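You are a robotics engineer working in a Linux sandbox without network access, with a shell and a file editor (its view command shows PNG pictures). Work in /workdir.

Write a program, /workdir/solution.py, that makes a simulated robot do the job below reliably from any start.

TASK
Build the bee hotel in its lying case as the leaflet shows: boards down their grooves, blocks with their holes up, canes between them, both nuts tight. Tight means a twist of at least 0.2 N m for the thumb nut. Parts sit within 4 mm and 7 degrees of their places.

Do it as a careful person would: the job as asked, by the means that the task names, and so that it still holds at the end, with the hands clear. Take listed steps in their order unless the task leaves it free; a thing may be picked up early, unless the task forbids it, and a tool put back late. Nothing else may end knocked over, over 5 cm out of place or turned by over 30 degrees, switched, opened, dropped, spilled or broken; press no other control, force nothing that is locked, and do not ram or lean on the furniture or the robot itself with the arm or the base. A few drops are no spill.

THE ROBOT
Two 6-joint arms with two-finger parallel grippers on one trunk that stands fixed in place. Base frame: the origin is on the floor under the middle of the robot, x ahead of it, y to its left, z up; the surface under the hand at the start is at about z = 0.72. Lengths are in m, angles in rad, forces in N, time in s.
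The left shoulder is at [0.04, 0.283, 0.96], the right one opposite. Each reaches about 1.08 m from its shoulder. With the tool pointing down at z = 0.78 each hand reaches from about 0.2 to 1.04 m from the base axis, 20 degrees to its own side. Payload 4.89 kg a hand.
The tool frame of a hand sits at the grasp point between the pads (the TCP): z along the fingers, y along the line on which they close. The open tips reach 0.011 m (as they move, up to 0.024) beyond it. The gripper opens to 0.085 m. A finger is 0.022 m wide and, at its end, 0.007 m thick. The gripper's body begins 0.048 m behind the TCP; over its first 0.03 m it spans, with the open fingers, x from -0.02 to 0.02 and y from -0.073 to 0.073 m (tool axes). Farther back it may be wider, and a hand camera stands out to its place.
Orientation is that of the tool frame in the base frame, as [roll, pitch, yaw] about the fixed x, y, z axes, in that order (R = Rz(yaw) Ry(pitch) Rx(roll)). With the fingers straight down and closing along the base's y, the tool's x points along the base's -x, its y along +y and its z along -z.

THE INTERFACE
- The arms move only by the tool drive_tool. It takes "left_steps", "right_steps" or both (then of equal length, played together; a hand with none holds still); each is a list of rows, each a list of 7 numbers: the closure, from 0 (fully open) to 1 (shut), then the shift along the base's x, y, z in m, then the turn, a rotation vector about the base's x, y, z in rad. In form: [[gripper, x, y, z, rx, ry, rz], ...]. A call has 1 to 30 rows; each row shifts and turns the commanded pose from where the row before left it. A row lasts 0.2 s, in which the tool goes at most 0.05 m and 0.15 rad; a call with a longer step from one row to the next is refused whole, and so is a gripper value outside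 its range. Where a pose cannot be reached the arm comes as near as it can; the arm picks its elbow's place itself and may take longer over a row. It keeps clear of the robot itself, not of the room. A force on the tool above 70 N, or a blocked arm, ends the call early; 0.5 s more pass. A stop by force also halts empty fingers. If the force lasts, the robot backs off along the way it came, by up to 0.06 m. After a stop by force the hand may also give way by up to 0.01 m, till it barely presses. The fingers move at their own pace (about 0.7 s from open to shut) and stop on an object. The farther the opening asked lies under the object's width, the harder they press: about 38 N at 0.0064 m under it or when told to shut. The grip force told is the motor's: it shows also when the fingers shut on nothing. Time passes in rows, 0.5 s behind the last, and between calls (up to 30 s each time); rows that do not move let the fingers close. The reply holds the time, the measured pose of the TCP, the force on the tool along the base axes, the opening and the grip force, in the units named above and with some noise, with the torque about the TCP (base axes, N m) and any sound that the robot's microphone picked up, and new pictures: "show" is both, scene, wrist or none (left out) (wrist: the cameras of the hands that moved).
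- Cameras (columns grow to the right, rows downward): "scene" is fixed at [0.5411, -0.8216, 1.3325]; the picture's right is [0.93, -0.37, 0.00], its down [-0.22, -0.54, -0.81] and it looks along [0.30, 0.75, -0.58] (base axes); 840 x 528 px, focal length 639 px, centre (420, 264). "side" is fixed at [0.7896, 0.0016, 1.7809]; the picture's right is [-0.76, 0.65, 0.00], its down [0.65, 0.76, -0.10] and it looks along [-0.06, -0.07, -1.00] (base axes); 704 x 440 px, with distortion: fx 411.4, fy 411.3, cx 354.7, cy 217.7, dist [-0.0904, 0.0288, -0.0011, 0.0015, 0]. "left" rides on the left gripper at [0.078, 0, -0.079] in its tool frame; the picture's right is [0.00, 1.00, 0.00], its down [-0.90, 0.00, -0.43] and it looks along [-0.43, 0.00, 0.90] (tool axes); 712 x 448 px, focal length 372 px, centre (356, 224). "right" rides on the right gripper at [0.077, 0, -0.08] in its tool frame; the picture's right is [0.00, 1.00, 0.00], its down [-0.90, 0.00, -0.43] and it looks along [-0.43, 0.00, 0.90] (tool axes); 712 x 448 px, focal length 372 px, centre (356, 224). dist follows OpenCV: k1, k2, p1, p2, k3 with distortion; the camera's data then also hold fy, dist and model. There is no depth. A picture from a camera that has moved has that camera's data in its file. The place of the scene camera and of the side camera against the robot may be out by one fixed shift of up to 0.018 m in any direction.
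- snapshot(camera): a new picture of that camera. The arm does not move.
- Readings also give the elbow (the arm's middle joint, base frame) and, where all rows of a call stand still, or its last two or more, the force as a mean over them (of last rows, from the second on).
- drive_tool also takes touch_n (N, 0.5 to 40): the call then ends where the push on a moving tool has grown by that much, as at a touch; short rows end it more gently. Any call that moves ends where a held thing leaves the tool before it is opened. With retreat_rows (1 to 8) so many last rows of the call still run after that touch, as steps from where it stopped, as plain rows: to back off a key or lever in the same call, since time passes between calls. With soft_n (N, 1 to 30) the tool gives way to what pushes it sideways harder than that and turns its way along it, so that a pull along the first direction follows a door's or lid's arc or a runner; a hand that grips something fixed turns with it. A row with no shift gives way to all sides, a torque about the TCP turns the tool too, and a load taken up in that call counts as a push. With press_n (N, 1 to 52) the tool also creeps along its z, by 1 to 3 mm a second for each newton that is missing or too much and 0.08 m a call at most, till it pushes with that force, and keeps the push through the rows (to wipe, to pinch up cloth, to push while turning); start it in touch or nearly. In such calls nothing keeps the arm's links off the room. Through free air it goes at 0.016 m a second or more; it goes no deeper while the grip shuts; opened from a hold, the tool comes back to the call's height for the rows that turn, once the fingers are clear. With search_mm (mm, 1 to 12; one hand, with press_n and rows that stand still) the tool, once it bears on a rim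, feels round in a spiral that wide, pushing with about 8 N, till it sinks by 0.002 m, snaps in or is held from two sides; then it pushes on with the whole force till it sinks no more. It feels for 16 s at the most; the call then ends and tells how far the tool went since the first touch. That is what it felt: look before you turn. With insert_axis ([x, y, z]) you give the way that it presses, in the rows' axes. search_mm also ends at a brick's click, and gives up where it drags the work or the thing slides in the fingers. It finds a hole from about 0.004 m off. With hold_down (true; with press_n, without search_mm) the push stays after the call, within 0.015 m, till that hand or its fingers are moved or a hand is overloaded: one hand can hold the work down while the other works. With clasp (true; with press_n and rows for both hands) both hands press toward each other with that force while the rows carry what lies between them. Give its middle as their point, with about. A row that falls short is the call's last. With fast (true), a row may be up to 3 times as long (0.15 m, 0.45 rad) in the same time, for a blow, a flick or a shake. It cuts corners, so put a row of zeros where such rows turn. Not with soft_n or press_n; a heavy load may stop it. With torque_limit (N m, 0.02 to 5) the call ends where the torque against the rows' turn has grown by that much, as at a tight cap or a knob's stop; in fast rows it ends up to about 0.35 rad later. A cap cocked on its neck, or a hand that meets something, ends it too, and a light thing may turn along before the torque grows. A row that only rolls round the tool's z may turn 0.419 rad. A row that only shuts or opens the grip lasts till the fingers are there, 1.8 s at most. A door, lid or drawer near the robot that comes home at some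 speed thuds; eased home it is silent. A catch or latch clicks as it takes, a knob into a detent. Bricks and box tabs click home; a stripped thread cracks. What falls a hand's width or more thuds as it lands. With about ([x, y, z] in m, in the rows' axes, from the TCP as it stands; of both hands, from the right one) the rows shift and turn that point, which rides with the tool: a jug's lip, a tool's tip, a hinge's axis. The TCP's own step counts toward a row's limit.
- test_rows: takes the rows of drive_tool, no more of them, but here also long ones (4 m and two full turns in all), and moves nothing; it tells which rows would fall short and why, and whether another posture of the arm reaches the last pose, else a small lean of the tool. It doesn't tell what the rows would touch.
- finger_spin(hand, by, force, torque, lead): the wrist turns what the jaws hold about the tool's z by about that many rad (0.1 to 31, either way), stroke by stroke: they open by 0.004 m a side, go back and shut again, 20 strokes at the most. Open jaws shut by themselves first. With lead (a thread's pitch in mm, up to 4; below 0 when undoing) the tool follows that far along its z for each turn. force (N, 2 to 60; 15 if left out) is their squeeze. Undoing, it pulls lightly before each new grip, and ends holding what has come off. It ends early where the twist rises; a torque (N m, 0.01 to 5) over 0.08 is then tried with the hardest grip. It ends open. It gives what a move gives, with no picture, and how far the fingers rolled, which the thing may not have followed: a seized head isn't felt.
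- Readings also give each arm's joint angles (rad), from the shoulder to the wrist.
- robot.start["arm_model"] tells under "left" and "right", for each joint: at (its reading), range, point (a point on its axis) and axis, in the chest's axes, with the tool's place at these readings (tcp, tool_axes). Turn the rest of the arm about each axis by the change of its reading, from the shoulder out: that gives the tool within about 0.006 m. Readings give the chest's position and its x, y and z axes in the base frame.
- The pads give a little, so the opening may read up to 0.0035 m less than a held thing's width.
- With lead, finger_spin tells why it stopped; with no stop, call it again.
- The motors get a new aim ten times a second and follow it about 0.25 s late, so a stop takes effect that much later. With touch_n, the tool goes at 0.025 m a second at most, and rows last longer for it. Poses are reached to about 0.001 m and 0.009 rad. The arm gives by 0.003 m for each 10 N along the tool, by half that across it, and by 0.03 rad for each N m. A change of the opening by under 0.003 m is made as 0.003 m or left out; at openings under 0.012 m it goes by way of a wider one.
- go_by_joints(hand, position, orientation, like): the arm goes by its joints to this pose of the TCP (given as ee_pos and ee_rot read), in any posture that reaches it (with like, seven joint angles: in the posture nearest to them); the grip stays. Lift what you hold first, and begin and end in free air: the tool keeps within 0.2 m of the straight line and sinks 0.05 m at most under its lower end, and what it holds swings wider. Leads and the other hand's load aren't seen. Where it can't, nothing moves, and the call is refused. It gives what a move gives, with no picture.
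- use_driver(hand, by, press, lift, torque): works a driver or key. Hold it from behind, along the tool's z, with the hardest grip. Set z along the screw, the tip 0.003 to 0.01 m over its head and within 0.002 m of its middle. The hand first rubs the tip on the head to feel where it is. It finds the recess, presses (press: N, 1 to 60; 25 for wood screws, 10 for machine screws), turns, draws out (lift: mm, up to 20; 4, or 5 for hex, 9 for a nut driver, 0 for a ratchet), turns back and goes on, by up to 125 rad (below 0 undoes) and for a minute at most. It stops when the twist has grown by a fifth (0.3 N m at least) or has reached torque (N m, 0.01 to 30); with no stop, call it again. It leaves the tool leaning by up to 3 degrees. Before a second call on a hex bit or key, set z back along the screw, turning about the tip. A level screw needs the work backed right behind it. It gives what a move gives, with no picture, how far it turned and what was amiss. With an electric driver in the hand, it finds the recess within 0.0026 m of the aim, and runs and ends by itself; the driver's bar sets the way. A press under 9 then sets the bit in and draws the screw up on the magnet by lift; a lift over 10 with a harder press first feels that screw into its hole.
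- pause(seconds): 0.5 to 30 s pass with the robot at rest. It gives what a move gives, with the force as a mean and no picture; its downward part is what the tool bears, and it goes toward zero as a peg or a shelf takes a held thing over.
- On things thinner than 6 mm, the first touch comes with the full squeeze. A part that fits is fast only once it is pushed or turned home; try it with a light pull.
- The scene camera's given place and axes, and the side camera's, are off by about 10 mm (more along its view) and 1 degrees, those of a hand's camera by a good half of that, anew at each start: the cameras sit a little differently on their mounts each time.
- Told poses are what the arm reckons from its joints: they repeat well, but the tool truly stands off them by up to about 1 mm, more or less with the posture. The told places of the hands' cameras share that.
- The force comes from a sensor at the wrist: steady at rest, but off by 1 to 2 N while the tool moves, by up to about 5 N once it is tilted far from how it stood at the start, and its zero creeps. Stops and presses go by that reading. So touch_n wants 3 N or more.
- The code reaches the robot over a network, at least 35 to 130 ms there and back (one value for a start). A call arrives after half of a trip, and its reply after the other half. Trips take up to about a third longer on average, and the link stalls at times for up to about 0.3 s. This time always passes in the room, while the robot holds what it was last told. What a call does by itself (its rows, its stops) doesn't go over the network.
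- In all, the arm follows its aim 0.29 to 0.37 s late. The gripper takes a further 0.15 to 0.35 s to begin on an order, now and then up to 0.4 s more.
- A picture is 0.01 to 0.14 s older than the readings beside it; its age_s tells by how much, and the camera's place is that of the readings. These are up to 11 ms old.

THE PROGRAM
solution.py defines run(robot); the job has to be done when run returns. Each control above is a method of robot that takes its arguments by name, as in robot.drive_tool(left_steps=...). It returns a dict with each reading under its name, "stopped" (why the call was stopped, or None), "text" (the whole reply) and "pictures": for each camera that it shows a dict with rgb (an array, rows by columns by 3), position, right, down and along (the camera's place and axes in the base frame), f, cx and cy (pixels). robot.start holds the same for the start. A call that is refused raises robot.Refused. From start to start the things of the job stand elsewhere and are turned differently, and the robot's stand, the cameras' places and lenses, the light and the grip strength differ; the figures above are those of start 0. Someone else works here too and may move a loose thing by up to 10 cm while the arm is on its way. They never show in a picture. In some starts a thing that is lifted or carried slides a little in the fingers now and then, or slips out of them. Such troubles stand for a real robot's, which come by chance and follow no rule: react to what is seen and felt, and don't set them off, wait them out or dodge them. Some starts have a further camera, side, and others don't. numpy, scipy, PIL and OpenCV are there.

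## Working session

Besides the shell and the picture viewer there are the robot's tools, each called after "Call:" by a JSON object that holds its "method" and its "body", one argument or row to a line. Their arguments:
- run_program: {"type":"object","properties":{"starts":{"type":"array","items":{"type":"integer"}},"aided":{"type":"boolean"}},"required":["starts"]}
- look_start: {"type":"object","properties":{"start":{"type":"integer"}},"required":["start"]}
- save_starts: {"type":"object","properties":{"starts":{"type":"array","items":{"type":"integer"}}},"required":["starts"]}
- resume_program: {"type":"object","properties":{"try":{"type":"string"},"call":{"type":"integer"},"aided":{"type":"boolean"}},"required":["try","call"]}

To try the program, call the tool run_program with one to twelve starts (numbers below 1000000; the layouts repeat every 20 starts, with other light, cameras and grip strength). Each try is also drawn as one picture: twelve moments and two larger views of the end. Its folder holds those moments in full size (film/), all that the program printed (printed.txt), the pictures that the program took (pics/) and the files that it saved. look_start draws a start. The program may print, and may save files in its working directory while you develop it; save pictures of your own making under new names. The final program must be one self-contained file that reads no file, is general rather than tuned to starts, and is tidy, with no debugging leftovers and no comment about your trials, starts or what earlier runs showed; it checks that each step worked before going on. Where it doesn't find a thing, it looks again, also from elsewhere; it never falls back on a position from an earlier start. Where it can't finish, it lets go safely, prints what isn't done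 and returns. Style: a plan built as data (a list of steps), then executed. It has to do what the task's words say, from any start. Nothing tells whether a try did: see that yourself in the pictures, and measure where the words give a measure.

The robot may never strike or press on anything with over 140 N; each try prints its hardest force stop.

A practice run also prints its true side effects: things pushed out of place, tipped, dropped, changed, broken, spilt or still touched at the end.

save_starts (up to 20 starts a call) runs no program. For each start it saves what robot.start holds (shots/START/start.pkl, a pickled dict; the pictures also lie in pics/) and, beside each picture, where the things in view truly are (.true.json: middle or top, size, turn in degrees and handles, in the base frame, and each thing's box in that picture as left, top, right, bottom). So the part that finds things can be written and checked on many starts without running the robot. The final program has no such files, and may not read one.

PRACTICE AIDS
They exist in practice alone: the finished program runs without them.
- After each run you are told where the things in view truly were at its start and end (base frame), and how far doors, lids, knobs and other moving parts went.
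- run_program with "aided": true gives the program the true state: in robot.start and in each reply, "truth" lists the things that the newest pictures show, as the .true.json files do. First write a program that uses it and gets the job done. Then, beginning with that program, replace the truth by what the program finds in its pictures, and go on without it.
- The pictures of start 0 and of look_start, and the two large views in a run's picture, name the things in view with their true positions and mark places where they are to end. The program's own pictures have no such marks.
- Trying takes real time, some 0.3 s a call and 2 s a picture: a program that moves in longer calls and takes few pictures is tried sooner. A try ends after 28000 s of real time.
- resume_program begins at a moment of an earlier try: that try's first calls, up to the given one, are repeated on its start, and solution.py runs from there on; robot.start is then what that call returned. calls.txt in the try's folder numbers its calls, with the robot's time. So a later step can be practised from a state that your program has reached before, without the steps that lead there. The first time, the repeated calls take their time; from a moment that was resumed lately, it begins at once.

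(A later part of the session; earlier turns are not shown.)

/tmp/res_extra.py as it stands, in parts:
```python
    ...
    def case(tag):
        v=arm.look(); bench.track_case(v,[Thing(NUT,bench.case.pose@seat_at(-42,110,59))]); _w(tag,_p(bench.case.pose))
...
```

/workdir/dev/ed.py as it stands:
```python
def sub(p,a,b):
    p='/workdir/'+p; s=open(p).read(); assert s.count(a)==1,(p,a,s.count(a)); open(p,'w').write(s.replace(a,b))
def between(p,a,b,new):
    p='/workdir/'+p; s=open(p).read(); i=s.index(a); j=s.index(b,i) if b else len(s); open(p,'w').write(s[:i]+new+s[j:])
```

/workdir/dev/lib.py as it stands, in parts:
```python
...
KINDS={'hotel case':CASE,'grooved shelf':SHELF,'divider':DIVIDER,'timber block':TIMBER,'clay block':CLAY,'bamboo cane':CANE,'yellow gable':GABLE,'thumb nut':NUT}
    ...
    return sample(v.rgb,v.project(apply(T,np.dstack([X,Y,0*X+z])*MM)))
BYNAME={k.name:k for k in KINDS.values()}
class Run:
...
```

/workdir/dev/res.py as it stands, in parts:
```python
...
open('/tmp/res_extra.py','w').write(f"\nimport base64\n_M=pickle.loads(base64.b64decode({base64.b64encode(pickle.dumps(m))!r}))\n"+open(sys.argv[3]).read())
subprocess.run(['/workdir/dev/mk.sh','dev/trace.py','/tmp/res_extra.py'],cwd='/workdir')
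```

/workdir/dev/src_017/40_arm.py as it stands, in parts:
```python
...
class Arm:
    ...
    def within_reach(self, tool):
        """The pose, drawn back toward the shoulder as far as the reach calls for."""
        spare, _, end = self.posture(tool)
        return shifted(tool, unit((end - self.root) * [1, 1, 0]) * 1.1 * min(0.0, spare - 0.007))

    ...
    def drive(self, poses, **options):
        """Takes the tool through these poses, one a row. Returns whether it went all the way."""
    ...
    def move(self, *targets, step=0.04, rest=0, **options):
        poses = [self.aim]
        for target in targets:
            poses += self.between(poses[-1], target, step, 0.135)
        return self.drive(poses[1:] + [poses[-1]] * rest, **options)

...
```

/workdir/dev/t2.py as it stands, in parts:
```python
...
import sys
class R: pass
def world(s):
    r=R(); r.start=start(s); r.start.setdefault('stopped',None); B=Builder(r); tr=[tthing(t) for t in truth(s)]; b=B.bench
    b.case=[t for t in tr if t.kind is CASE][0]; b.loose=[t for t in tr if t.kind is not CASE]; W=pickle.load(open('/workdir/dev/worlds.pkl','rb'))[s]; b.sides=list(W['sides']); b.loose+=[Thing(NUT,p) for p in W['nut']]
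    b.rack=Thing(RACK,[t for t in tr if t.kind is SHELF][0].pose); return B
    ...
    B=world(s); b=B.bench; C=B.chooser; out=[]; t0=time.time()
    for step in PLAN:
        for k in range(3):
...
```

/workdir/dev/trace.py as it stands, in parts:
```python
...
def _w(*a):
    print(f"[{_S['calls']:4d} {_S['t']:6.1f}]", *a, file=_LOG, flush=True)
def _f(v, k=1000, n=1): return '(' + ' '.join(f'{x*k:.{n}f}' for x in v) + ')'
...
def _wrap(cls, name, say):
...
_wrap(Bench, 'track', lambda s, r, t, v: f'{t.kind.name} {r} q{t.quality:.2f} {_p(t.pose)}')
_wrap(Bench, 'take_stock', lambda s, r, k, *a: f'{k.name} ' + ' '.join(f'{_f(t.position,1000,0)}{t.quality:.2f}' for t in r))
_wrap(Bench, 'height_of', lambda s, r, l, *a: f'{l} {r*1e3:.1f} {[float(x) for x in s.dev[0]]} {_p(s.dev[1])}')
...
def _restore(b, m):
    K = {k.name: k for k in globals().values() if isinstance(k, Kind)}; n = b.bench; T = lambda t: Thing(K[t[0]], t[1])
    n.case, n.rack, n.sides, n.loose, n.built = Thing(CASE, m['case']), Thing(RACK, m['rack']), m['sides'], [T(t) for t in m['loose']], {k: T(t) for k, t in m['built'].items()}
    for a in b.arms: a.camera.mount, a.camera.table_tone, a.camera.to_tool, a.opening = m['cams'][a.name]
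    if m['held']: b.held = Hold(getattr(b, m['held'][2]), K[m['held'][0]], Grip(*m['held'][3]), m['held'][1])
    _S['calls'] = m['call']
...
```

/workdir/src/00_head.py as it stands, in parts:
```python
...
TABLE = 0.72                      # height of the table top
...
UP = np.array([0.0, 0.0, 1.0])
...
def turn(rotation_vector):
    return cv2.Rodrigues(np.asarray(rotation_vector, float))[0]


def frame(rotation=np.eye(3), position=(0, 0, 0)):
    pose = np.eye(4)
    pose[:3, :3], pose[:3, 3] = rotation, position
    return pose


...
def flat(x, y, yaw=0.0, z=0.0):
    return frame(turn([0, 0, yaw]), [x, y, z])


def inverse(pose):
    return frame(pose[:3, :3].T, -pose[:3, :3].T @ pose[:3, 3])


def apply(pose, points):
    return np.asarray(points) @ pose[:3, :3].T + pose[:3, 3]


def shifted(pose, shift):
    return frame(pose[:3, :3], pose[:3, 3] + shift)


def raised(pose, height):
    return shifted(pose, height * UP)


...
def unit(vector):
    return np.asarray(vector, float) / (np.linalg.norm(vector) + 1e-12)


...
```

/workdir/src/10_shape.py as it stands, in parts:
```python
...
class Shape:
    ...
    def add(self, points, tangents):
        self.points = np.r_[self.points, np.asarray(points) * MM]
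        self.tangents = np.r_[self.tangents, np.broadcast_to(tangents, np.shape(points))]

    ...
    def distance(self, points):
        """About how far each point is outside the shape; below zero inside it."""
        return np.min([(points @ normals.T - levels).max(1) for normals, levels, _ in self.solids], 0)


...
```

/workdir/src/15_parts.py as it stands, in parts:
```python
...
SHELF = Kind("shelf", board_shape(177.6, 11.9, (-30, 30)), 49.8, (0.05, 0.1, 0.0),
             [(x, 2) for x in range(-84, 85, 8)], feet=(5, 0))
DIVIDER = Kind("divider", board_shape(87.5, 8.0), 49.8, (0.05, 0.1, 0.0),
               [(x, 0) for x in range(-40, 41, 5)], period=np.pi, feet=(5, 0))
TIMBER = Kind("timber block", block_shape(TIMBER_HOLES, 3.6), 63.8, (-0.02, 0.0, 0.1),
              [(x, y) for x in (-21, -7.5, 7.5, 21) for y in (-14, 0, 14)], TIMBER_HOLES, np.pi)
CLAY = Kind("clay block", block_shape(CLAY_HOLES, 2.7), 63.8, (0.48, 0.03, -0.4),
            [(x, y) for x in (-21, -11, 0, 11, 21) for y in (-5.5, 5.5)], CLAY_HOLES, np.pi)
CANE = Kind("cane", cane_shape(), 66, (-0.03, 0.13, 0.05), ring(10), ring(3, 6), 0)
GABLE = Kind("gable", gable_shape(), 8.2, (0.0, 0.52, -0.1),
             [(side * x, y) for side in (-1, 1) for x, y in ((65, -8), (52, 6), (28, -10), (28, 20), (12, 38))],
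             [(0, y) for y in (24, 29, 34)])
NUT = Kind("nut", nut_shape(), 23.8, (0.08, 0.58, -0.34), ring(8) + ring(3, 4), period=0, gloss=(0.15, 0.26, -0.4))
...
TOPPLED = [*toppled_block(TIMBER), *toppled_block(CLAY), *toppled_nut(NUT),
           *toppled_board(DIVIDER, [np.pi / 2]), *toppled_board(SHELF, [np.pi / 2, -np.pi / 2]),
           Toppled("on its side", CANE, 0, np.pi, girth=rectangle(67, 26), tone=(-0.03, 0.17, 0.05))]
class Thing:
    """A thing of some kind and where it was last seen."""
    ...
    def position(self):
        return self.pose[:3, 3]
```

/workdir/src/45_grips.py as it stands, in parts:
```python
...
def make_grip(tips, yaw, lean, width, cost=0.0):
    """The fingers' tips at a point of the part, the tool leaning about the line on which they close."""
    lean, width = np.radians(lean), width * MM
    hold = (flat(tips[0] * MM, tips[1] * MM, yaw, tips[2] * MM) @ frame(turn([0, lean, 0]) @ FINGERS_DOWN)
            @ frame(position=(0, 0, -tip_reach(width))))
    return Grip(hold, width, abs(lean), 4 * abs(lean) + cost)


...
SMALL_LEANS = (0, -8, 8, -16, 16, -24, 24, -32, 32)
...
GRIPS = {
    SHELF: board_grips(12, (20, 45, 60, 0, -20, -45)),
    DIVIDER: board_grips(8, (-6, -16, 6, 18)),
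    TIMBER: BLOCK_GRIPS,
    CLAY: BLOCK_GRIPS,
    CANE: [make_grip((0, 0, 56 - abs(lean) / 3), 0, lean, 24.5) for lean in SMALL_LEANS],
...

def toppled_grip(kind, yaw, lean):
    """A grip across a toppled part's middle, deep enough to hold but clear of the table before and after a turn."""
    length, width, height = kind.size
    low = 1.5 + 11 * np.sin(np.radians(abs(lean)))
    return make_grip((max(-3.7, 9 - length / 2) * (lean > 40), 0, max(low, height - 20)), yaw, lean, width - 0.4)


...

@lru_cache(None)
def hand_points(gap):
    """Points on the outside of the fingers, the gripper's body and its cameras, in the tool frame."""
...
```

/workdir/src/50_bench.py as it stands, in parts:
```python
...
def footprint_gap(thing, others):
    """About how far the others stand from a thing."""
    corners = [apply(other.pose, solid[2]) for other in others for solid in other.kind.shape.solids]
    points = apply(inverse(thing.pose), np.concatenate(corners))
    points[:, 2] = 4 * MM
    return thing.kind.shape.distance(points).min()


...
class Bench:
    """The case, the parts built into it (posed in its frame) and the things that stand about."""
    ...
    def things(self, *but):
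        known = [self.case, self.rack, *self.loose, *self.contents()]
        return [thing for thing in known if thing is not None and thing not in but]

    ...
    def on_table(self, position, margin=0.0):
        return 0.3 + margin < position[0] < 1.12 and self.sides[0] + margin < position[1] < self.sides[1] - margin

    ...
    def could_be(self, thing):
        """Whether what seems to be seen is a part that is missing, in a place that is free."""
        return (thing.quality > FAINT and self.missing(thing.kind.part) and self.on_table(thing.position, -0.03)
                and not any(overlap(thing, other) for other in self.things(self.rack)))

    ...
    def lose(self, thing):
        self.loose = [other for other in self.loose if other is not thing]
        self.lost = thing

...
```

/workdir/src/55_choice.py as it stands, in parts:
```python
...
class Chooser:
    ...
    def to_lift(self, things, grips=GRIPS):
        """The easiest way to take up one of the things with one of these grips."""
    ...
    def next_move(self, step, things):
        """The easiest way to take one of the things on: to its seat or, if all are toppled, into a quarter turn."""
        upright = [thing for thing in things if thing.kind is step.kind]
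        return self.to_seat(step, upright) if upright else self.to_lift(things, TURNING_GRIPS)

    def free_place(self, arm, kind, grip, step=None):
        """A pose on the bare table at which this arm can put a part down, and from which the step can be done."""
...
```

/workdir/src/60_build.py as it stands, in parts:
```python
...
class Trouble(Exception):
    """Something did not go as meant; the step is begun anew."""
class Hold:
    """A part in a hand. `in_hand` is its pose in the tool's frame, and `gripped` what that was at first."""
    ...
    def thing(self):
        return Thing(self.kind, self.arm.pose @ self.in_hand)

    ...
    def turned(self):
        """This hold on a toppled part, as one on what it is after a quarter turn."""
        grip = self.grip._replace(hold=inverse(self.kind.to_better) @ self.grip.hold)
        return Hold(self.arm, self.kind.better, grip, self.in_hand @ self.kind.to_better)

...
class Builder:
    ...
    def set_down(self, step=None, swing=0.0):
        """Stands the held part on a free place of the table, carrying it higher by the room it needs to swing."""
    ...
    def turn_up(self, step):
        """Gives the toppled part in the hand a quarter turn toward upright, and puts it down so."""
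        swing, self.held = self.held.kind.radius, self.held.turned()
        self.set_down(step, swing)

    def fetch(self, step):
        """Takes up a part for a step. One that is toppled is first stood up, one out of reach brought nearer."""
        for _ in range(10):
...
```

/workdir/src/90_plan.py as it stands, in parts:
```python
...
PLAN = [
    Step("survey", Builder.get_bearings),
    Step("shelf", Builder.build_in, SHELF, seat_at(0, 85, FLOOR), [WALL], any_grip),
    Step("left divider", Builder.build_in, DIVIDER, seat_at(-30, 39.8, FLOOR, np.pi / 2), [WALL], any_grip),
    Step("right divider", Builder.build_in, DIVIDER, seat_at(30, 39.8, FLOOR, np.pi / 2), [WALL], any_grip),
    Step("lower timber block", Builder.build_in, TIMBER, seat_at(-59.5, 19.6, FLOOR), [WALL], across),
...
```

```bash
cd /workdir/dev; cat > /tmp/e6.py <<'EOF'
from ed import *
sub('src/60_build.py','''        self.set_down(step, swing)
''','''        self.set_down(step, swing)
        if self.bench.loose[-1].kind is step.kind:      # whether it is the right way up has yet to be seen
            self.bench.lose(self.bench.loose[-1])
''')
sub('dev/t2.py','for step in PLAN:','for step in PLAN[1:]:')
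EOF
PYTHONPATH=. python /tmp/e6.py; cat > t19.py <<'EOF'
from t2 import *
import collections
rng=np.random.default_rng(int(sys.argv[1])); names=sys.argv[3:]; res=collections.defaultdict(list)
KS=[k for k in TOPPLED if 'end' not in k.name and 'rim' not in k.name and k.part is not CLAY and (not names or k.part.name.split()[0] in names)]
for n in range(int(sys.argv[2])):
  for k in KS:
    s=rng.integers(20); B=world(s); b=B.bench; C=B.chooser; steps=[x for x in PLAN if x.kind is k.part]; step=steps[rng.integers(len(steps))]
    for x in PLAN[1:PLAN.index(step)]:
        c=[t for t in b.loose if t.kind is x.kind]
        if c: b.loose.remove(max(c,key=lambda t:t.position[1])); b.built[x.label]=Thing(x.kind,x.seat)
    c=[t for t in b.loose if t.kind is k.part]
    if not c: continue
    t0=max(c,key=lambda t:t.position[1]); b.loose.remove(t0)
    for _ in range(200):
        t=Thing(k,flat(*(t0.position[:2]+rng.uniform(-.09,.09,2)),rng.uniform(0,6.28),TABLE))
        if footprint_gap(t,b.things())>.002 and min(o.kind.shape.distance(apply(inverse(o.pose),apply(t.pose,k.corners*[1,1,0]+.004*UP))).min() for o in b.things())>.002 and b.on_table(t.position,.02): break
    else: continue
    p0=t.position[:2].round(2); b.loose.append(t); out=''; T=time.time()
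    for _ in range(8):
        th=[x for x in b.loose if x.kind.part is k.part]; m=C.next_move(step,th); c=m if m.arm else C.to_lift(th)
        if c.arm is None: out+='X'; break
        b.loose.remove(c.thing)
        if c is m and c.thing.kind is k.part:
            if c.thing is t: out+='!'; break
            continue
        h=Hold(c.arm,c.thing.kind,c.grip,inverse(c.grip.hold)); h=h.turned() if c is m else h
        p=C.free_place(c.arm,h.kind,h.grip,step); out+=('T' if c is m else 'r')
        if p is None: out+='N'; break
        x=Thing(h.kind,p); b.loose.append(x); t=x if c.thing is t else t
    res[k.name].append(out+('' if out[-1]=='!' else f'{s}{p0}')+(f'({time.time()-T:.0f}s)' if time.time()-T>8 else ''))
for k,v in res.items(): print(k,' '.join(v))
EOF
(python t2.py > /tmp/t2.out; cat /tmp/t2.out | tr '\n' ';' | cut -c1-2500) & timeout 550 python t19.py 1 10; wait
```

```text
Traceback (most recent call last):
  File "/workdir/dev/t2.py", line 10, in <module>
    B=world(s); b=B.bench; C=B.chooser; out=[]; t0=time.time()
  File "/workdir/dev/t2.py", line 5, in world
    r=R(); r.start=start(s); r.start.setdefault('stopped',None); B=Builder(r); tr=[tthing(t) for t in truth(s)]; b=B.bench
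                                                                   ~~~~~~~^^^
  File "/workdir/src/60_build.py", line 86, in __init__
    self.troubles = Trouble, robot.Refused
                             ^^^^^^^^^^^^^
AttributeError: 'R' object has no attribute 'Refused'
Traceback (most recent call last):
  File "/workdir/dev/t19.py", line 7, in <module>
    s=rng.integers(20); B=world(s); b=B.bench; C=B.chooser; steps=[x for x in PLAN if x.kind is k.part]; step=steps[rng.integers(len(steps))]
                          ~~~~~^^^
  File "/workdir/dev/t2.py", line 5, in world
    r=R(); r.start=start(s); r.start.setdefault('stopped',None); B=Builder(r); tr=[tthing(t) for t in truth(s)]; b=B.bench
                                                                   ~~~~~~~^^^
  File "/workdir/src/60_build.py", line 86, in __init__
    self.troubles = Trouble, robot.Refused
                             ^^^^^^^^^^^^^
AttributeError: 'R' object has no attribute 'Refused'
```

```bash
cd /workdir/dev; sed -i 's/^class R: pass/class R: Refused=KeyError/' t2.py; (python t2.py > /tmp/t2.out; cat /tmp/t2.out | tr '\n' ';' | cut -c1-2500; echo) & timeout 560 python t19.py 1 10; wait
```

```text
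timber block on its side rT! T! rT! rT! rT! rT! rT! X3[ 0.72 -0.25] rT! rT!
timber block on its narrow side T! T! rT! rT! rT! T! X13[ 0.87 -0.27] T! rT! rT!
timber block upside down rTT! TT! TT! TT! TT! rTT! TT! TT! TT! rTT!
nut on its side rT! rT! rT! T! rT! rT! rT! rT! rT! rT!
nut upside down TT! rTT! TT! TT! TT! TT! TT! TT! TT! TT!
divider lying flat TT! rTT! rTT! X3[0.68 0.08] X16[0.91 0.14] X4[0.78 0.19] X18[0.77 0.37] X12[0.88 0.29] X1[0.87 0.23] rTT!
shelf lying flat X13[0.86 0.2 ] X17[0.94 0.07] rTT! TT! rTT! X16[0.99 0.14] X11[0.99 0.18] X2[0.99 0.12] X15[0.93 0.18] X15[0.93 0.09] rN12[0.89 0.12] X10[0.97 0.22] X15[0.96 0.12] TT! TTN12[0.9  0.08] X7[1.03 0.25] X16[0.99 0.14] X1[1.08 0.09] rTT! X3[0.86 0.23]
cane on its side T! T! T! T! rT! T! T! T! rT! T!
0 shel:l10 clay:RELAYr16[ 0.56 -0.06] nut:RELAYl8[0.59 0.03] 6s;1 DRAG12/21 shel:l15 divi:l20 nut:RELAYl8[0.59 0.03] 9s;2  5s;3 nut:RELAYl8[0.59 0.06] 6s;4 shel:l5 divi:l5 nut:RELAYl8[0.59 0.03] 6s;5  5s;6  5s;7 shel:l5 nut:RELAYl0[0.59 0.03] 5s;8 clay:RELAYr8[ 0.56 -0.03] nut:RELAYr8[ 0.59 -0.03] 6s;9 nut:RELAYl8[0.59 0.03] 5s;10 nut:RELAYl8[0.53 0.03] 5s;11  5s;12 nut:RELAYr8[0.59 0.06] nut:RELAYl16[0.59 0.06] 6s;13 DRAG0/14 shel:l10 divi:l10 clay:RELAYr8[ 0.59 -0.03] cane:RELAYl0[0.59 0.03] nut:RELAYl8[0.59 0.03] 8s;14 shel:RELAYl10[ 0.5 -0. ] divi:l5 nut:RELAYr8[ 0.59 -0.03] nut:RELAYl8[0.59 0.03] 6s;15  4s;16  5s;17 shel:l15 nut:RELAYl8[0.59 0.03] 4s;18  5s;19 nut:RELAYl8[0.59 0.03] 5s;
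```

```bash
cd /workdir/dev; cat > /tmp/e7.py <<'EOF'
from ed import *
between('src/45_grips.py','def toppled_grip','@lru_cache(None)\ndef hand_points','''def toppled_grips(kind, yaws, leans):
    """Grips across a toppled part, deep enough to hold it but clear of the table, also after a quarter turn."""
    length, width, height = kind.size
    middle = max(-3.7, 9 - length / 2)
    offsets = [0] + [side * x for x in np.arange(14, length / 2 - 15, 14) for side in (1, -1)]
    return [make_grip((x + middle * (lean > 40), 0, max(1.5 + 11 * np.sin(np.radians(abs(lean))), height - 20)),
                      yaw, lean, width - 0.4, abs(x) / 60)
            for x in offsets for yaw in yaws for lean in leans if x >= 0 or lean < 40]


GRIPS.update({kind: toppled_grips(kind, (0, np.pi), SMALL_LEANS) for kind in TOPPLED})
TURNING_GRIPS = {kind: toppled_grips(kind, [0], [48]) for kind in TOPPLED}


''')
sub('dev/trace.py',"""_wrap(Bench, 'take_stock', lambda s, r, k, *a: f'{k.name} ' + ' '.join(f'{_f(t.position,1000,0)}{t.quality:.2f}' for t in r))""",
"""_wrap(Bench, 'review', lambda s, r, v, p: f'{len(v)} views at {_f(p[:2],1000,0)}: ' + ' '.join(f'{t.kind.name}{_f(t.position,1000,0)}{t.quality:.2f}' for t in r) + ' hints ' + ' '.join(f'{t.kind.name}{_f(t.position[:2],1000,0)}{t.quality:.2f}' for t in s.hints if s.could_be(t))[:150])
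_wrap(Builder, 'turn_up', lambda s, r, *a: 'done')""")
sub('dev/trace.py',"if isinstance(k, Kind)};","if isinstance(k, Kind)}; K.update({k.name: k for k in TOPPLED});")
sub('dev/lib.py',"BYNAME={k.name:k for k in KINDS.values()}","BYNAME={k.name:k for k in [*KINDS.values(),*TOPPLED]}")
EOF
PYTHONPATH=. python /tmp/e7.py; cat > x6.py <<'EOF'

# ---- injected drops
_P = {CANE: .35, NUT: .9, TIMBER: .4, CLAY: .4, DIVIDER: 0, SHELF: 0, GABLE: 0}
_grasp, _rise = Builder.grasp, Builder.rise
def _grasp2(s, c):
    _grasp(s, c); k = (len(s.bench.built))
    if 'rng' not in _S: _S['rng'] = np.random.default_rng(int(abs(s.bench.case.position[0]) * 1e6)); _S['dropped'] = set()
    _w('GRASP', c.thing.kind.name, c.arm.name, f'lean {np.degrees(c.grip.lean):.0f} gap {c.arm.gap*1e3:.1f}')
    _S['drop'] = k not in _S['dropped'] and _S['rng'].random() < _P.get(c.thing.kind, 0); _S['dropped'].add(k)
def _rise2(s, arm):
    _rise(s, arm)
    if s.held and _S.pop('drop', 0):
        th, w, rng = s.held.thing, s.held.grip.width, _S['rng']; s.held = None
        if th.kind is not CANE and th.kind not in (SHELF, DIVIDER):
            arm.move(raised(arm.aim, .01) @ frame(turn([0, rng.choice([-1, 1]) * rng.uniform(.3, .7), 0])))
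        arm.opening = w + .008; d = unit((s.bench.case.position - th.position) * [1, 1, 0]) * rng.choice([0, .01, .02]) + .001 * UP
        arm.drive([arm.within_reach(shifted(arm.aim, d * k)) for k in range(1, 5)])
        s.bench.lost = th; _w('DROP', th.kind.name, _f(th.position, 1000, 0)); raise Trouble('dropped ' + th.kind.name)
Builder.grasp, Builder.rise = _grasp2, _rise2
_review = Bench.review
def _review2(s, v, p):
    r = _review(s, v, p); _w('TRUTH', [(t['name'][-6:], *[round(x * 1e3) for x in t['centre']], t['tilt']) for t in _S.get('truth') or [] if t['name'].split()[-1] in ('cane', 'nut', 'block', 'divider', 'shelf') and t['tilt'] > 15]); return r
Bench.review = _review2
EOF
./mk.sh dev/trace.py dev/x6.py
```

```text
(no output)
```

Call:
{"method": "run_program", "body": {
  "starts": [2,5,6,10,12],
  "aided": true
}}

```text
start 2: the program ran to its end; ended at 1545 s after 667 calls; force stops 0; side effects: none; picture: runs/019_start2/film.png
truly, at the start (base frame, m): hotel case middle [0.792, -0.129, 0.754], turned -94.0 degrees; grooved shelf middle [0.925, 0.186, 0.75], turned -96.0 degrees; divider middle [0.884, 0.251, 0.75], turned -96.0 degrees; divider middle [0.871, 0.132, 0.75], turned -96.0 degrees; timber block middle [0.813, -0.313, 0.752], turned -72.0 degrees; timber block middle [0.749, -0.382, 0.752], turned -97.0 degrees; clay block middle [0.877, -0.298, 0.752], turned -94.0 degrees; clay block middle [0.894, -0.407, 0.752], turned -107.0 degrees; bamboo cane middle [0.642, 0.025, 0.753], turned -57.0 degrees; bamboo cane middle [0.71, 0.084, 0.753], turned -119.0 degrees; bamboo cane middle [0.809, 0.115, 0.753], turned -170.0 degrees; bamboo cane middle [0.83, 0.03, 0.753], turned -124.0 degrees; bamboo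 cane middle [0.585, 0.122, 0.753], turned -102.0 degrees; bamboo cane middle [0.646, 0.107, 0.753], turned -90.0 degrees; yellow gable middle [0.511, -0.278, 0.733], turned 62.0 degrees; thumb nut middle [0.76, 0.264, 0.732], turned -72.0 degrees
truly, at the end (base frame, m): hotel case middle [0.791, -0.13, 0.754], turned -95.0 degrees; grooved shelf middle [0.786, -0.13, 0.753], turned -95.0 degrees; divider middle [0.744, -0.096, 0.753], turned 175.0 degrees; divider middle [0.739, -0.156, 0.753], turned 175.0 degrees; timber block middle [0.756, -0.187, 0.76], turned -95.0 degrees; timber block middle [0.726, -0.065, 0.76], turned -95.0 degrees; clay block middle [0.765, -0.068, 0.76], turned -95.0 degrees; clay block middle [0.717, -0.184, 0.76], turned 85.0 degrees; bamboo cane middle [0.74, -0.139, 0.761], turned 115.0 degrees; bamboo cane middle [0.766, -0.142, 0.761], turned -70.0 degrees; bamboo cane middle [0.769, -0.115, 0.761], turned 132.0 degrees; bamboo cane middle [0.742, -0.113, 0.761], turned -151.0 degrees; bamboo cane middle [0.716, -0.111, 0.761], turned -170.0 degrees; bamboo cane middle [0.714, -0.137, 0.761], turned -152.0 degrees; yellow gable middle [0.834, -0.134, 0.783], turned -95.0 degrees; thumb nut middle [0.815, -0.09, 0.79], turned -105.0 degrees
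lower timber block: dropped timber block
lower clay block: dropped clay block
lower clay block: the clay block is not between the fingers
sixth cane: dropped cane
left nut: dropped nut
The bee hotel is built.
troubles [122, 265, 317, 472, 559] built 16

start 5: the program ran to its end; ended at 1348 s after 580 calls; force stops 0; side effects: none; picture: runs/019_start5/film.png
truly, at the start (base frame, m): hotel case middle [0.759, -0.067, 0.754], turned -80.0 degrees; grooved shelf middle [0.896, 0.205, 0.75], turned -86.0 degrees; divider middle [0.844, 0.261, 0.75], turned -86.0 degrees; divider middle [0.853, 0.141, 0.75], turned -86.0 degrees; timber block middle [0.778, -0.252, 0.752], turned -60.0 degrees; timber block middle [0.792, -0.347, 0.752], turned -72.0 degrees; clay block middle [0.902, -0.246, 0.752], turned -109.0 degrees; clay block middle [0.884, -0.337, 0.752], turned -122.0 degrees; bamboo cane middle [0.585, 0.029, 0.753], turned -103.0 degrees; bamboo cane middle [0.686, 0.131, 0.753], turned -92.0 degrees; bamboo cane middle [0.587, 0.144, 0.753], turned -81.0 degrees; bamboo cane middle [0.785, 0.166, 0.753], turned -107.0 degrees; bamboo cane middle [0.691, 0.213, 0.753], turned 9.0 degrees; bamboo cane middle [0.763, 0.279, 0.753], turned -79.0 degrees; yellow gable middle [0.639, -0.318, 0.733], turned -8.0 degrees; thumb nut middle [0.696, 0.336, 0.732], turned -102.0 degrees
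truly, at the end (base frame, m): hotel case middle [0.758, -0.066, 0.754], turned -81.0 degrees; grooved shelf middle [0.754, -0.066, 0.753], turned -81.0 degrees; divider middle [0.704, -0.044, 0.753], turned 9.0 degrees; divider middle [0.713, -0.103, 0.753], turned 9.0 degrees; timber block middle [0.679, -0.018, 0.76], turned -81.0 degrees; timber block middle [0.738, -0.13, 0.76], turned -81.0 degrees; clay block middle [0.718, -0.012, 0.76], turned -81.0 degrees; clay block middle [0.699, -0.136, 0.76], turned -80.0 degrees; bamboo cane middle [0.737, -0.081, 0.761], turned -144.0 degrees; bamboo cane middle [0.684, -0.09, 0.761], turned -137.0 degrees; bamboo cane middle [0.706, -0.061, 0.761], turned -177.0 degrees; bamboo cane middle [0.732, -0.057, 0.761], turned -147.0 degrees; bamboo cane middle [0.711, -0.086, 0.761], turned 24.0 degrees; bamboo cane middle [0.68, -0.066, 0.761], turned -150.0 degrees; yellow gable middle [0.8, -0.059, 0.783], turned -81.0 degrees; thumb nut middle [0.785, -0.104, 0.79], turned -7.0 degrees
second cane: dropped cane
third cane: dropped cane
left nut: dropped nut
right nut: the nut on its rim slipped from the fingers
The bee hotel is built.
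troubles [231, 268, 447, 502] built 16

start 6: the program ran to its end; ended at 1266 s after 594 calls; force stops 0; side effects: none; picture: runs/019_start6/film.png
truly, at the start (base frame, m): hotel case middle [0.805, -0.048, 0.754], turned -96.0 degrees; grooved shelf middle [0.888, 0.223, 0.75], turned -95.0 degrees; divider middle [0.846, 0.287, 0.75], turned -95.0 degrees; divider middle [0.835, 0.168, 0.75], turned -95.0 degrees; timber block middle [0.766, -0.253, 0.752], turned -60.0 degrees; timber block middle [0.822, -0.366, 0.752], turned -94.0 degrees; clay block middle [0.917, -0.219, 0.752], turned -87.0 degrees; clay block middle [0.891, -0.329, 0.752], turned -107.0 degrees; bamboo cane middle [0.609, 0.013, 0.753], turned -54.0 degrees; bamboo cane middle [0.668, 0.126, 0.753], turned -76.0 degrees; bamboo cane middle [0.777, 0.138, 0.753], turned 136.0 degrees; bamboo cane middle [0.648, 0.223, 0.753], turned 153.0 degrees; bamboo cane middle [0.598, 0.251, 0.753], turned -102.0 degrees; bamboo cane middle [0.701, 0.238, 0.753], turned -85.0 degrees; yellow gable middle [0.632, -0.276, 0.733], turned 46.0 degrees; thumb nut middle [0.762, 0.315, 0.732], turned -9.0 degrees
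truly, at the end (base frame, m): hotel case middle [0.804, -0.048, 0.754], turned -95.0 degrees; grooved shelf middle [0.8, -0.047, 0.753], turned -95.0 degrees; divider middle [0.758, -0.013, 0.753], turned 175.0 degrees; divider middle [0.753, -0.073, 0.753], turned 175.0 degrees; timber block middle [0.74, 0.018, 0.76], turned -96.0 degrees; timber block middle [0.769, -0.104, 0.76], turned -95.0 degrees; clay block middle [0.779, 0.014, 0.76], turned -95.0 degrees; clay block middle [0.73, -0.1, 0.76], turned -96.0 degrees; bamboo cane middle [0.756, -0.03, 0.761], turned -40.0 degrees; bamboo cane middle [0.779, -0.059, 0.761], turned -32.0 degrees; bamboo cane middle [0.727, -0.053, 0.761], turned 72.0 degrees; bamboo cane middle [0.781, -0.033, 0.761], turned 88.0 degrees; bamboo cane middle [0.752, -0.056, 0.761], turned -34.0 degrees; bamboo cane middle [0.73, -0.027, 0.761], turned -164.0 degrees; yellow gable middle [0.848, -0.052, 0.783], turned -95.0 degrees; thumb nut middle [0.59, 0.03, 0.733], turned -121.0 degrees
right divider: the divider slipped from the fingers
lower clay block: dropped clay block
first cane: dropped cane
left nut: dropped nut
right nut: the nut on its side slipped from the fingers
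right nut: the left hand did not get there (stopped in row 8 (left hand): the force on the tool changed by as much as was asked; the commanded pose now lies on the row's line, as far along as the tool got)
right nut: the left hand did not get there (stopped in row 7 (left hand): the force on the tool changed by as much as was asked; the commanded pose now lies on the row's line, as far along as the tool got)
right nut: the left hand did not get there (stopped in row 7 (left hand): the force on the tool changed by as much as was asked; the commanded pose now lies on the row's line, as far along as the tool got)
right nut: the left hand did not get there (stopped in row 7 (left hand): the force on the tool changed by as much as was asked; the commanded pose now lies on the row's line, as far along as the tool got)
Not done: right nut
troubles [96, 204, 285, 490, 538, 569, 576, 583, 590] built 15

start 10: the program ran to its end; ended at 551 s after 252 calls; force stops 0; side effects: none; picture: runs/019_start10/film.png
truly, at the start (base frame, m): hotel case middle [0.718, -0.067, 0.754], turned -87.0 degrees; grooved shelf middle [0.897, 0.203, 0.75], turned -91.0 degrees; divider middle [0.85, 0.264, 0.75], turned -91.0 degrees; divider middle [0.848, 0.144, 0.75], turned -91.0 degrees; timber block middle [0.815, -0.256, 0.752], turned -73.0 degrees; timber block middle [0.817, -0.334, 0.752], turned -84.0 degrees; clay block middle [0.888, -0.255, 0.752], turned -91.0 degrees; clay block middle [0.875, -0.366, 0.752], turned -94.0 degrees; bamboo cane middle [0.687, 0.093, 0.753], turned -4.0 degrees; bamboo cane middle [0.878, 0.042, 0.753], turned -81.0 degrees; bamboo cane middle [0.633, 0.167, 0.753], turned -114.0 degrees; bamboo cane middle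 [0.768, 0.124, 0.753], turned -90.0 degrees; bamboo cane middle [0.725, 0.236, 0.753], turned -99.0 degrees; bamboo cane middle [0.781, 0.254, 0.753], turned -59.0 degrees; yellow gable middle [0.653, -0.318, 0.733], turned 29.0 degrees; thumb nut middle [0.853, 0.38, 0.732], turned 51.0 degrees
truly, at the end (base frame, m): hotel case middle [0.718, -0.067, 0.754], turned -87.0 degrees; grooved shelf middle [0.714, -0.068, 0.753], turned -87.0 degrees; divider middle [0.667, -0.04, 0.753], turned 3.0 degrees; divider middle [0.671, -0.1, 0.753], turned 3.0 degrees; timber block middle [0.499, -0.03, 0.739], turned -60.0 degrees; timber block middle [0.646, -0.011, 0.76], turned -87.0 degrees; clay block middle [0.888, -0.255, 0.752], turned -91.0 degrees; clay block middle [0.875, -0.366, 0.752], turned -94.0 degrees; bamboo cane middle [0.687, 0.093, 0.753], turned -4.0 degrees; bamboo cane middle [0.878, 0.042, 0.753], turned -81.0 degrees; bamboo cane middle [0.633, 0.167, 0.753], turned -114.0 degrees; bamboo cane middle [0.768, 0.124, 0.753], turned -90.0 degrees; bamboo cane middle [0.725, 0.236, 0.753], turned -99.0 degrees; bamboo cane middle [0.781, 0.254, 0.753], turned -59.0 degrees; yellow gable middle [0.653, -0.318, 0.733], turned 29.0 degrees; thumb nut middle [0.853, 0.38, 0.732], turned 51.0 degrees
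lower timber block: dropped timber block
upper timber block: the timber block on its side is not between the fingers
upper timber block: the timber block on its side is not between the fingers
upper timber block: the timber block on its side is not between the fingers
upper timber block: the timber block on its side is not between the fingers
upper timber block: the timber block on its side is not between the fingers
Not done: upper timber block, upper clay block, lower clay block, first cane, second cane, third cane, fourth cane, fifth cane, sixth cane, gable, left nut, right nut
troubles [126, 176, 194, 212, 230, 248] built 4

start 12: the program ran to its end; ended at 1828 s after 1059 calls; force stops 0; side effects: none; picture: runs/019_start12/film.png
truly, at the start (base frame, m): hotel case middle [0.689, -0.131, 0.754], turned -91.0 degrees; grooved shelf middle [0.836, 0.156, 0.75], turned -99.0 degrees; divider middle [0.798, 0.223, 0.75], turned -99.0 degrees; divider middle [0.779, 0.105, 0.75], turned -99.0 degrees; timber block middle [0.761, -0.31, 0.752], turned -56.0 degrees; timber block middle [0.759, -0.42, 0.752], turned 44.0 degrees; clay block middle [0.86, -0.312, 0.752], turned -90.0 degrees; clay block middle [0.844, -0.385, 0.752], turned -110.0 degrees; bamboo cane middle [0.658, 0.028, 0.753], turned -91.0 degrees; bamboo cane middle [0.629, 0.084, 0.753], turned -77.0 degrees; bamboo cane middle [0.588, 0.133, 0.753], turned -138.0 degrees; bamboo cane middle [0.682, 0.136, 0.753], turned -95.0 degrees; bamboo cane middle [0.584, 0.23, 0.753], turned -87.0 degrees; bamboo cane middle [0.699, 0.207, 0.753], turned -123.0 degrees; yellow gable middle [0.542, -0.377, 0.733], turned -92.0 degrees; thumb nut middle [0.657, 0.354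, 0.732], turned -147.0 degrees
truly, at the end (base frame, m): hotel case middle [0.689, -0.131, 0.754], turned -91.0 degrees; grooved shelf middle [0.685, -0.131, 0.753], turned -91.0 degrees; divider middle [0.641, -0.099, 0.753], turned 179.0 degrees; divider middle [0.64, -0.16, 0.753], turned 179.0 degrees; timber block middle [0.621, -0.07, 0.76], turned -91.0 degrees; timber block middle [0.659, -0.19, 0.76], turned 89.0 degrees; clay block middle [0.661, -0.071, 0.76], turned -91.0 degrees; clay block middle [0.619, -0.189, 0.76], turned -91.0 degrees; bamboo cane middle [0.666, -0.143, 0.761], turned -142.0 degrees; bamboo cane middle [0.612, -0.142, 0.761], turned -131.0 degrees; bamboo cane middle [0.64, -0.117, 0.761], turned 156.0 degrees; bamboo cane middle [0.667, -0.117, 0.761], turned -137.0 degrees; bamboo cane middle [0.64, -0.143, 0.761], turned 109.0 degrees; bamboo cane middle [0.614, -0.115, 0.761], turned 168.0 degrees; yellow gable middle [0.733, -0.131, 0.783], turned -91.0 degrees; thumb nut middle [0.598, 0.396, 0.732], turned -143.0 degrees
first cane: dropped cane
third cane: dropped cane
left nut: dropped nut
left nut: no hand can bring the left nut to its place
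left nut: no hand can bring the left nut to its place
left nut: no hand can bring the left nut to its place
left nut: no hand can bring the left nut to its place
Not done: left nut, right nut
troubles [212, 270, 450, 597, 752, 907, 1058] built 14
```

```bash
cd /workdir && ls src dev runs | head -120 && wc -l src/*.py
```

```text
dev:
cal.pkl
cal0r.npy
cal6.pkl
common.py
crop.py
d6.py
drops.py
ed.py
lg
lib.py
lib0.py
m1.py
m2.py
m3.py
m4.py
meas.py
mk.sh
ov.py
ov2.py
res.py
src_015
src_017
src_old
st.py
t.py
t1.py
t10.py
t11.py
t12.py
t13.py
t14.py
t15.py
t16.py
t17.py
t18.py
t19.py
t2.py
t3.py
t4.py
t5.py
t6.py
t7.py
t8.py
t9.py
trace.py
worlds.pkl
x1.py
x2.py
x3.py
x4.py
x5.py
x6.py
zoom.py

runs:
002_start0
003_start0
004_start0
004_start1
004_start113
004_start134
004_start155
004_start177
004_start23
004_start44
004_start65
004_start88
005_start23
006_start2
006_start26
006_start5
006_start50
006_start72
006_start99
007_start10
007_start12
007_start3
008_start10
008_start12
008_start3
009_start10
009_start3
010_start10
010_start3
011_start21
011_start29
011_start33
011_start38
011_start54
011_start6
012_start54
013_start54
014_start54
015_start200
015_start201
015_start202
015_start203
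015_start204
015_start205
015_start206
015_start207
015_start208
015_start209
015_start210
015_start211
016_start212
016_start213
016_start214
016_start215
016_start216
016_start217
016_start218
016_start219
016_start220
016_start221
016_start222
016_start223
017_start10
017_start12
   67 src/00_head.py
  117 src/10_shape.py
  221 src/15_parts.py
  158 src/20_vision.py
  115 src/25_match.py
  127 src/40_arm.py
   77 src/45_grips.py
  219 src/50_bench.py
  147 src/55_choice.py
  460 src/60_build.py
   64 src/90_plan.py
 1772 total
```

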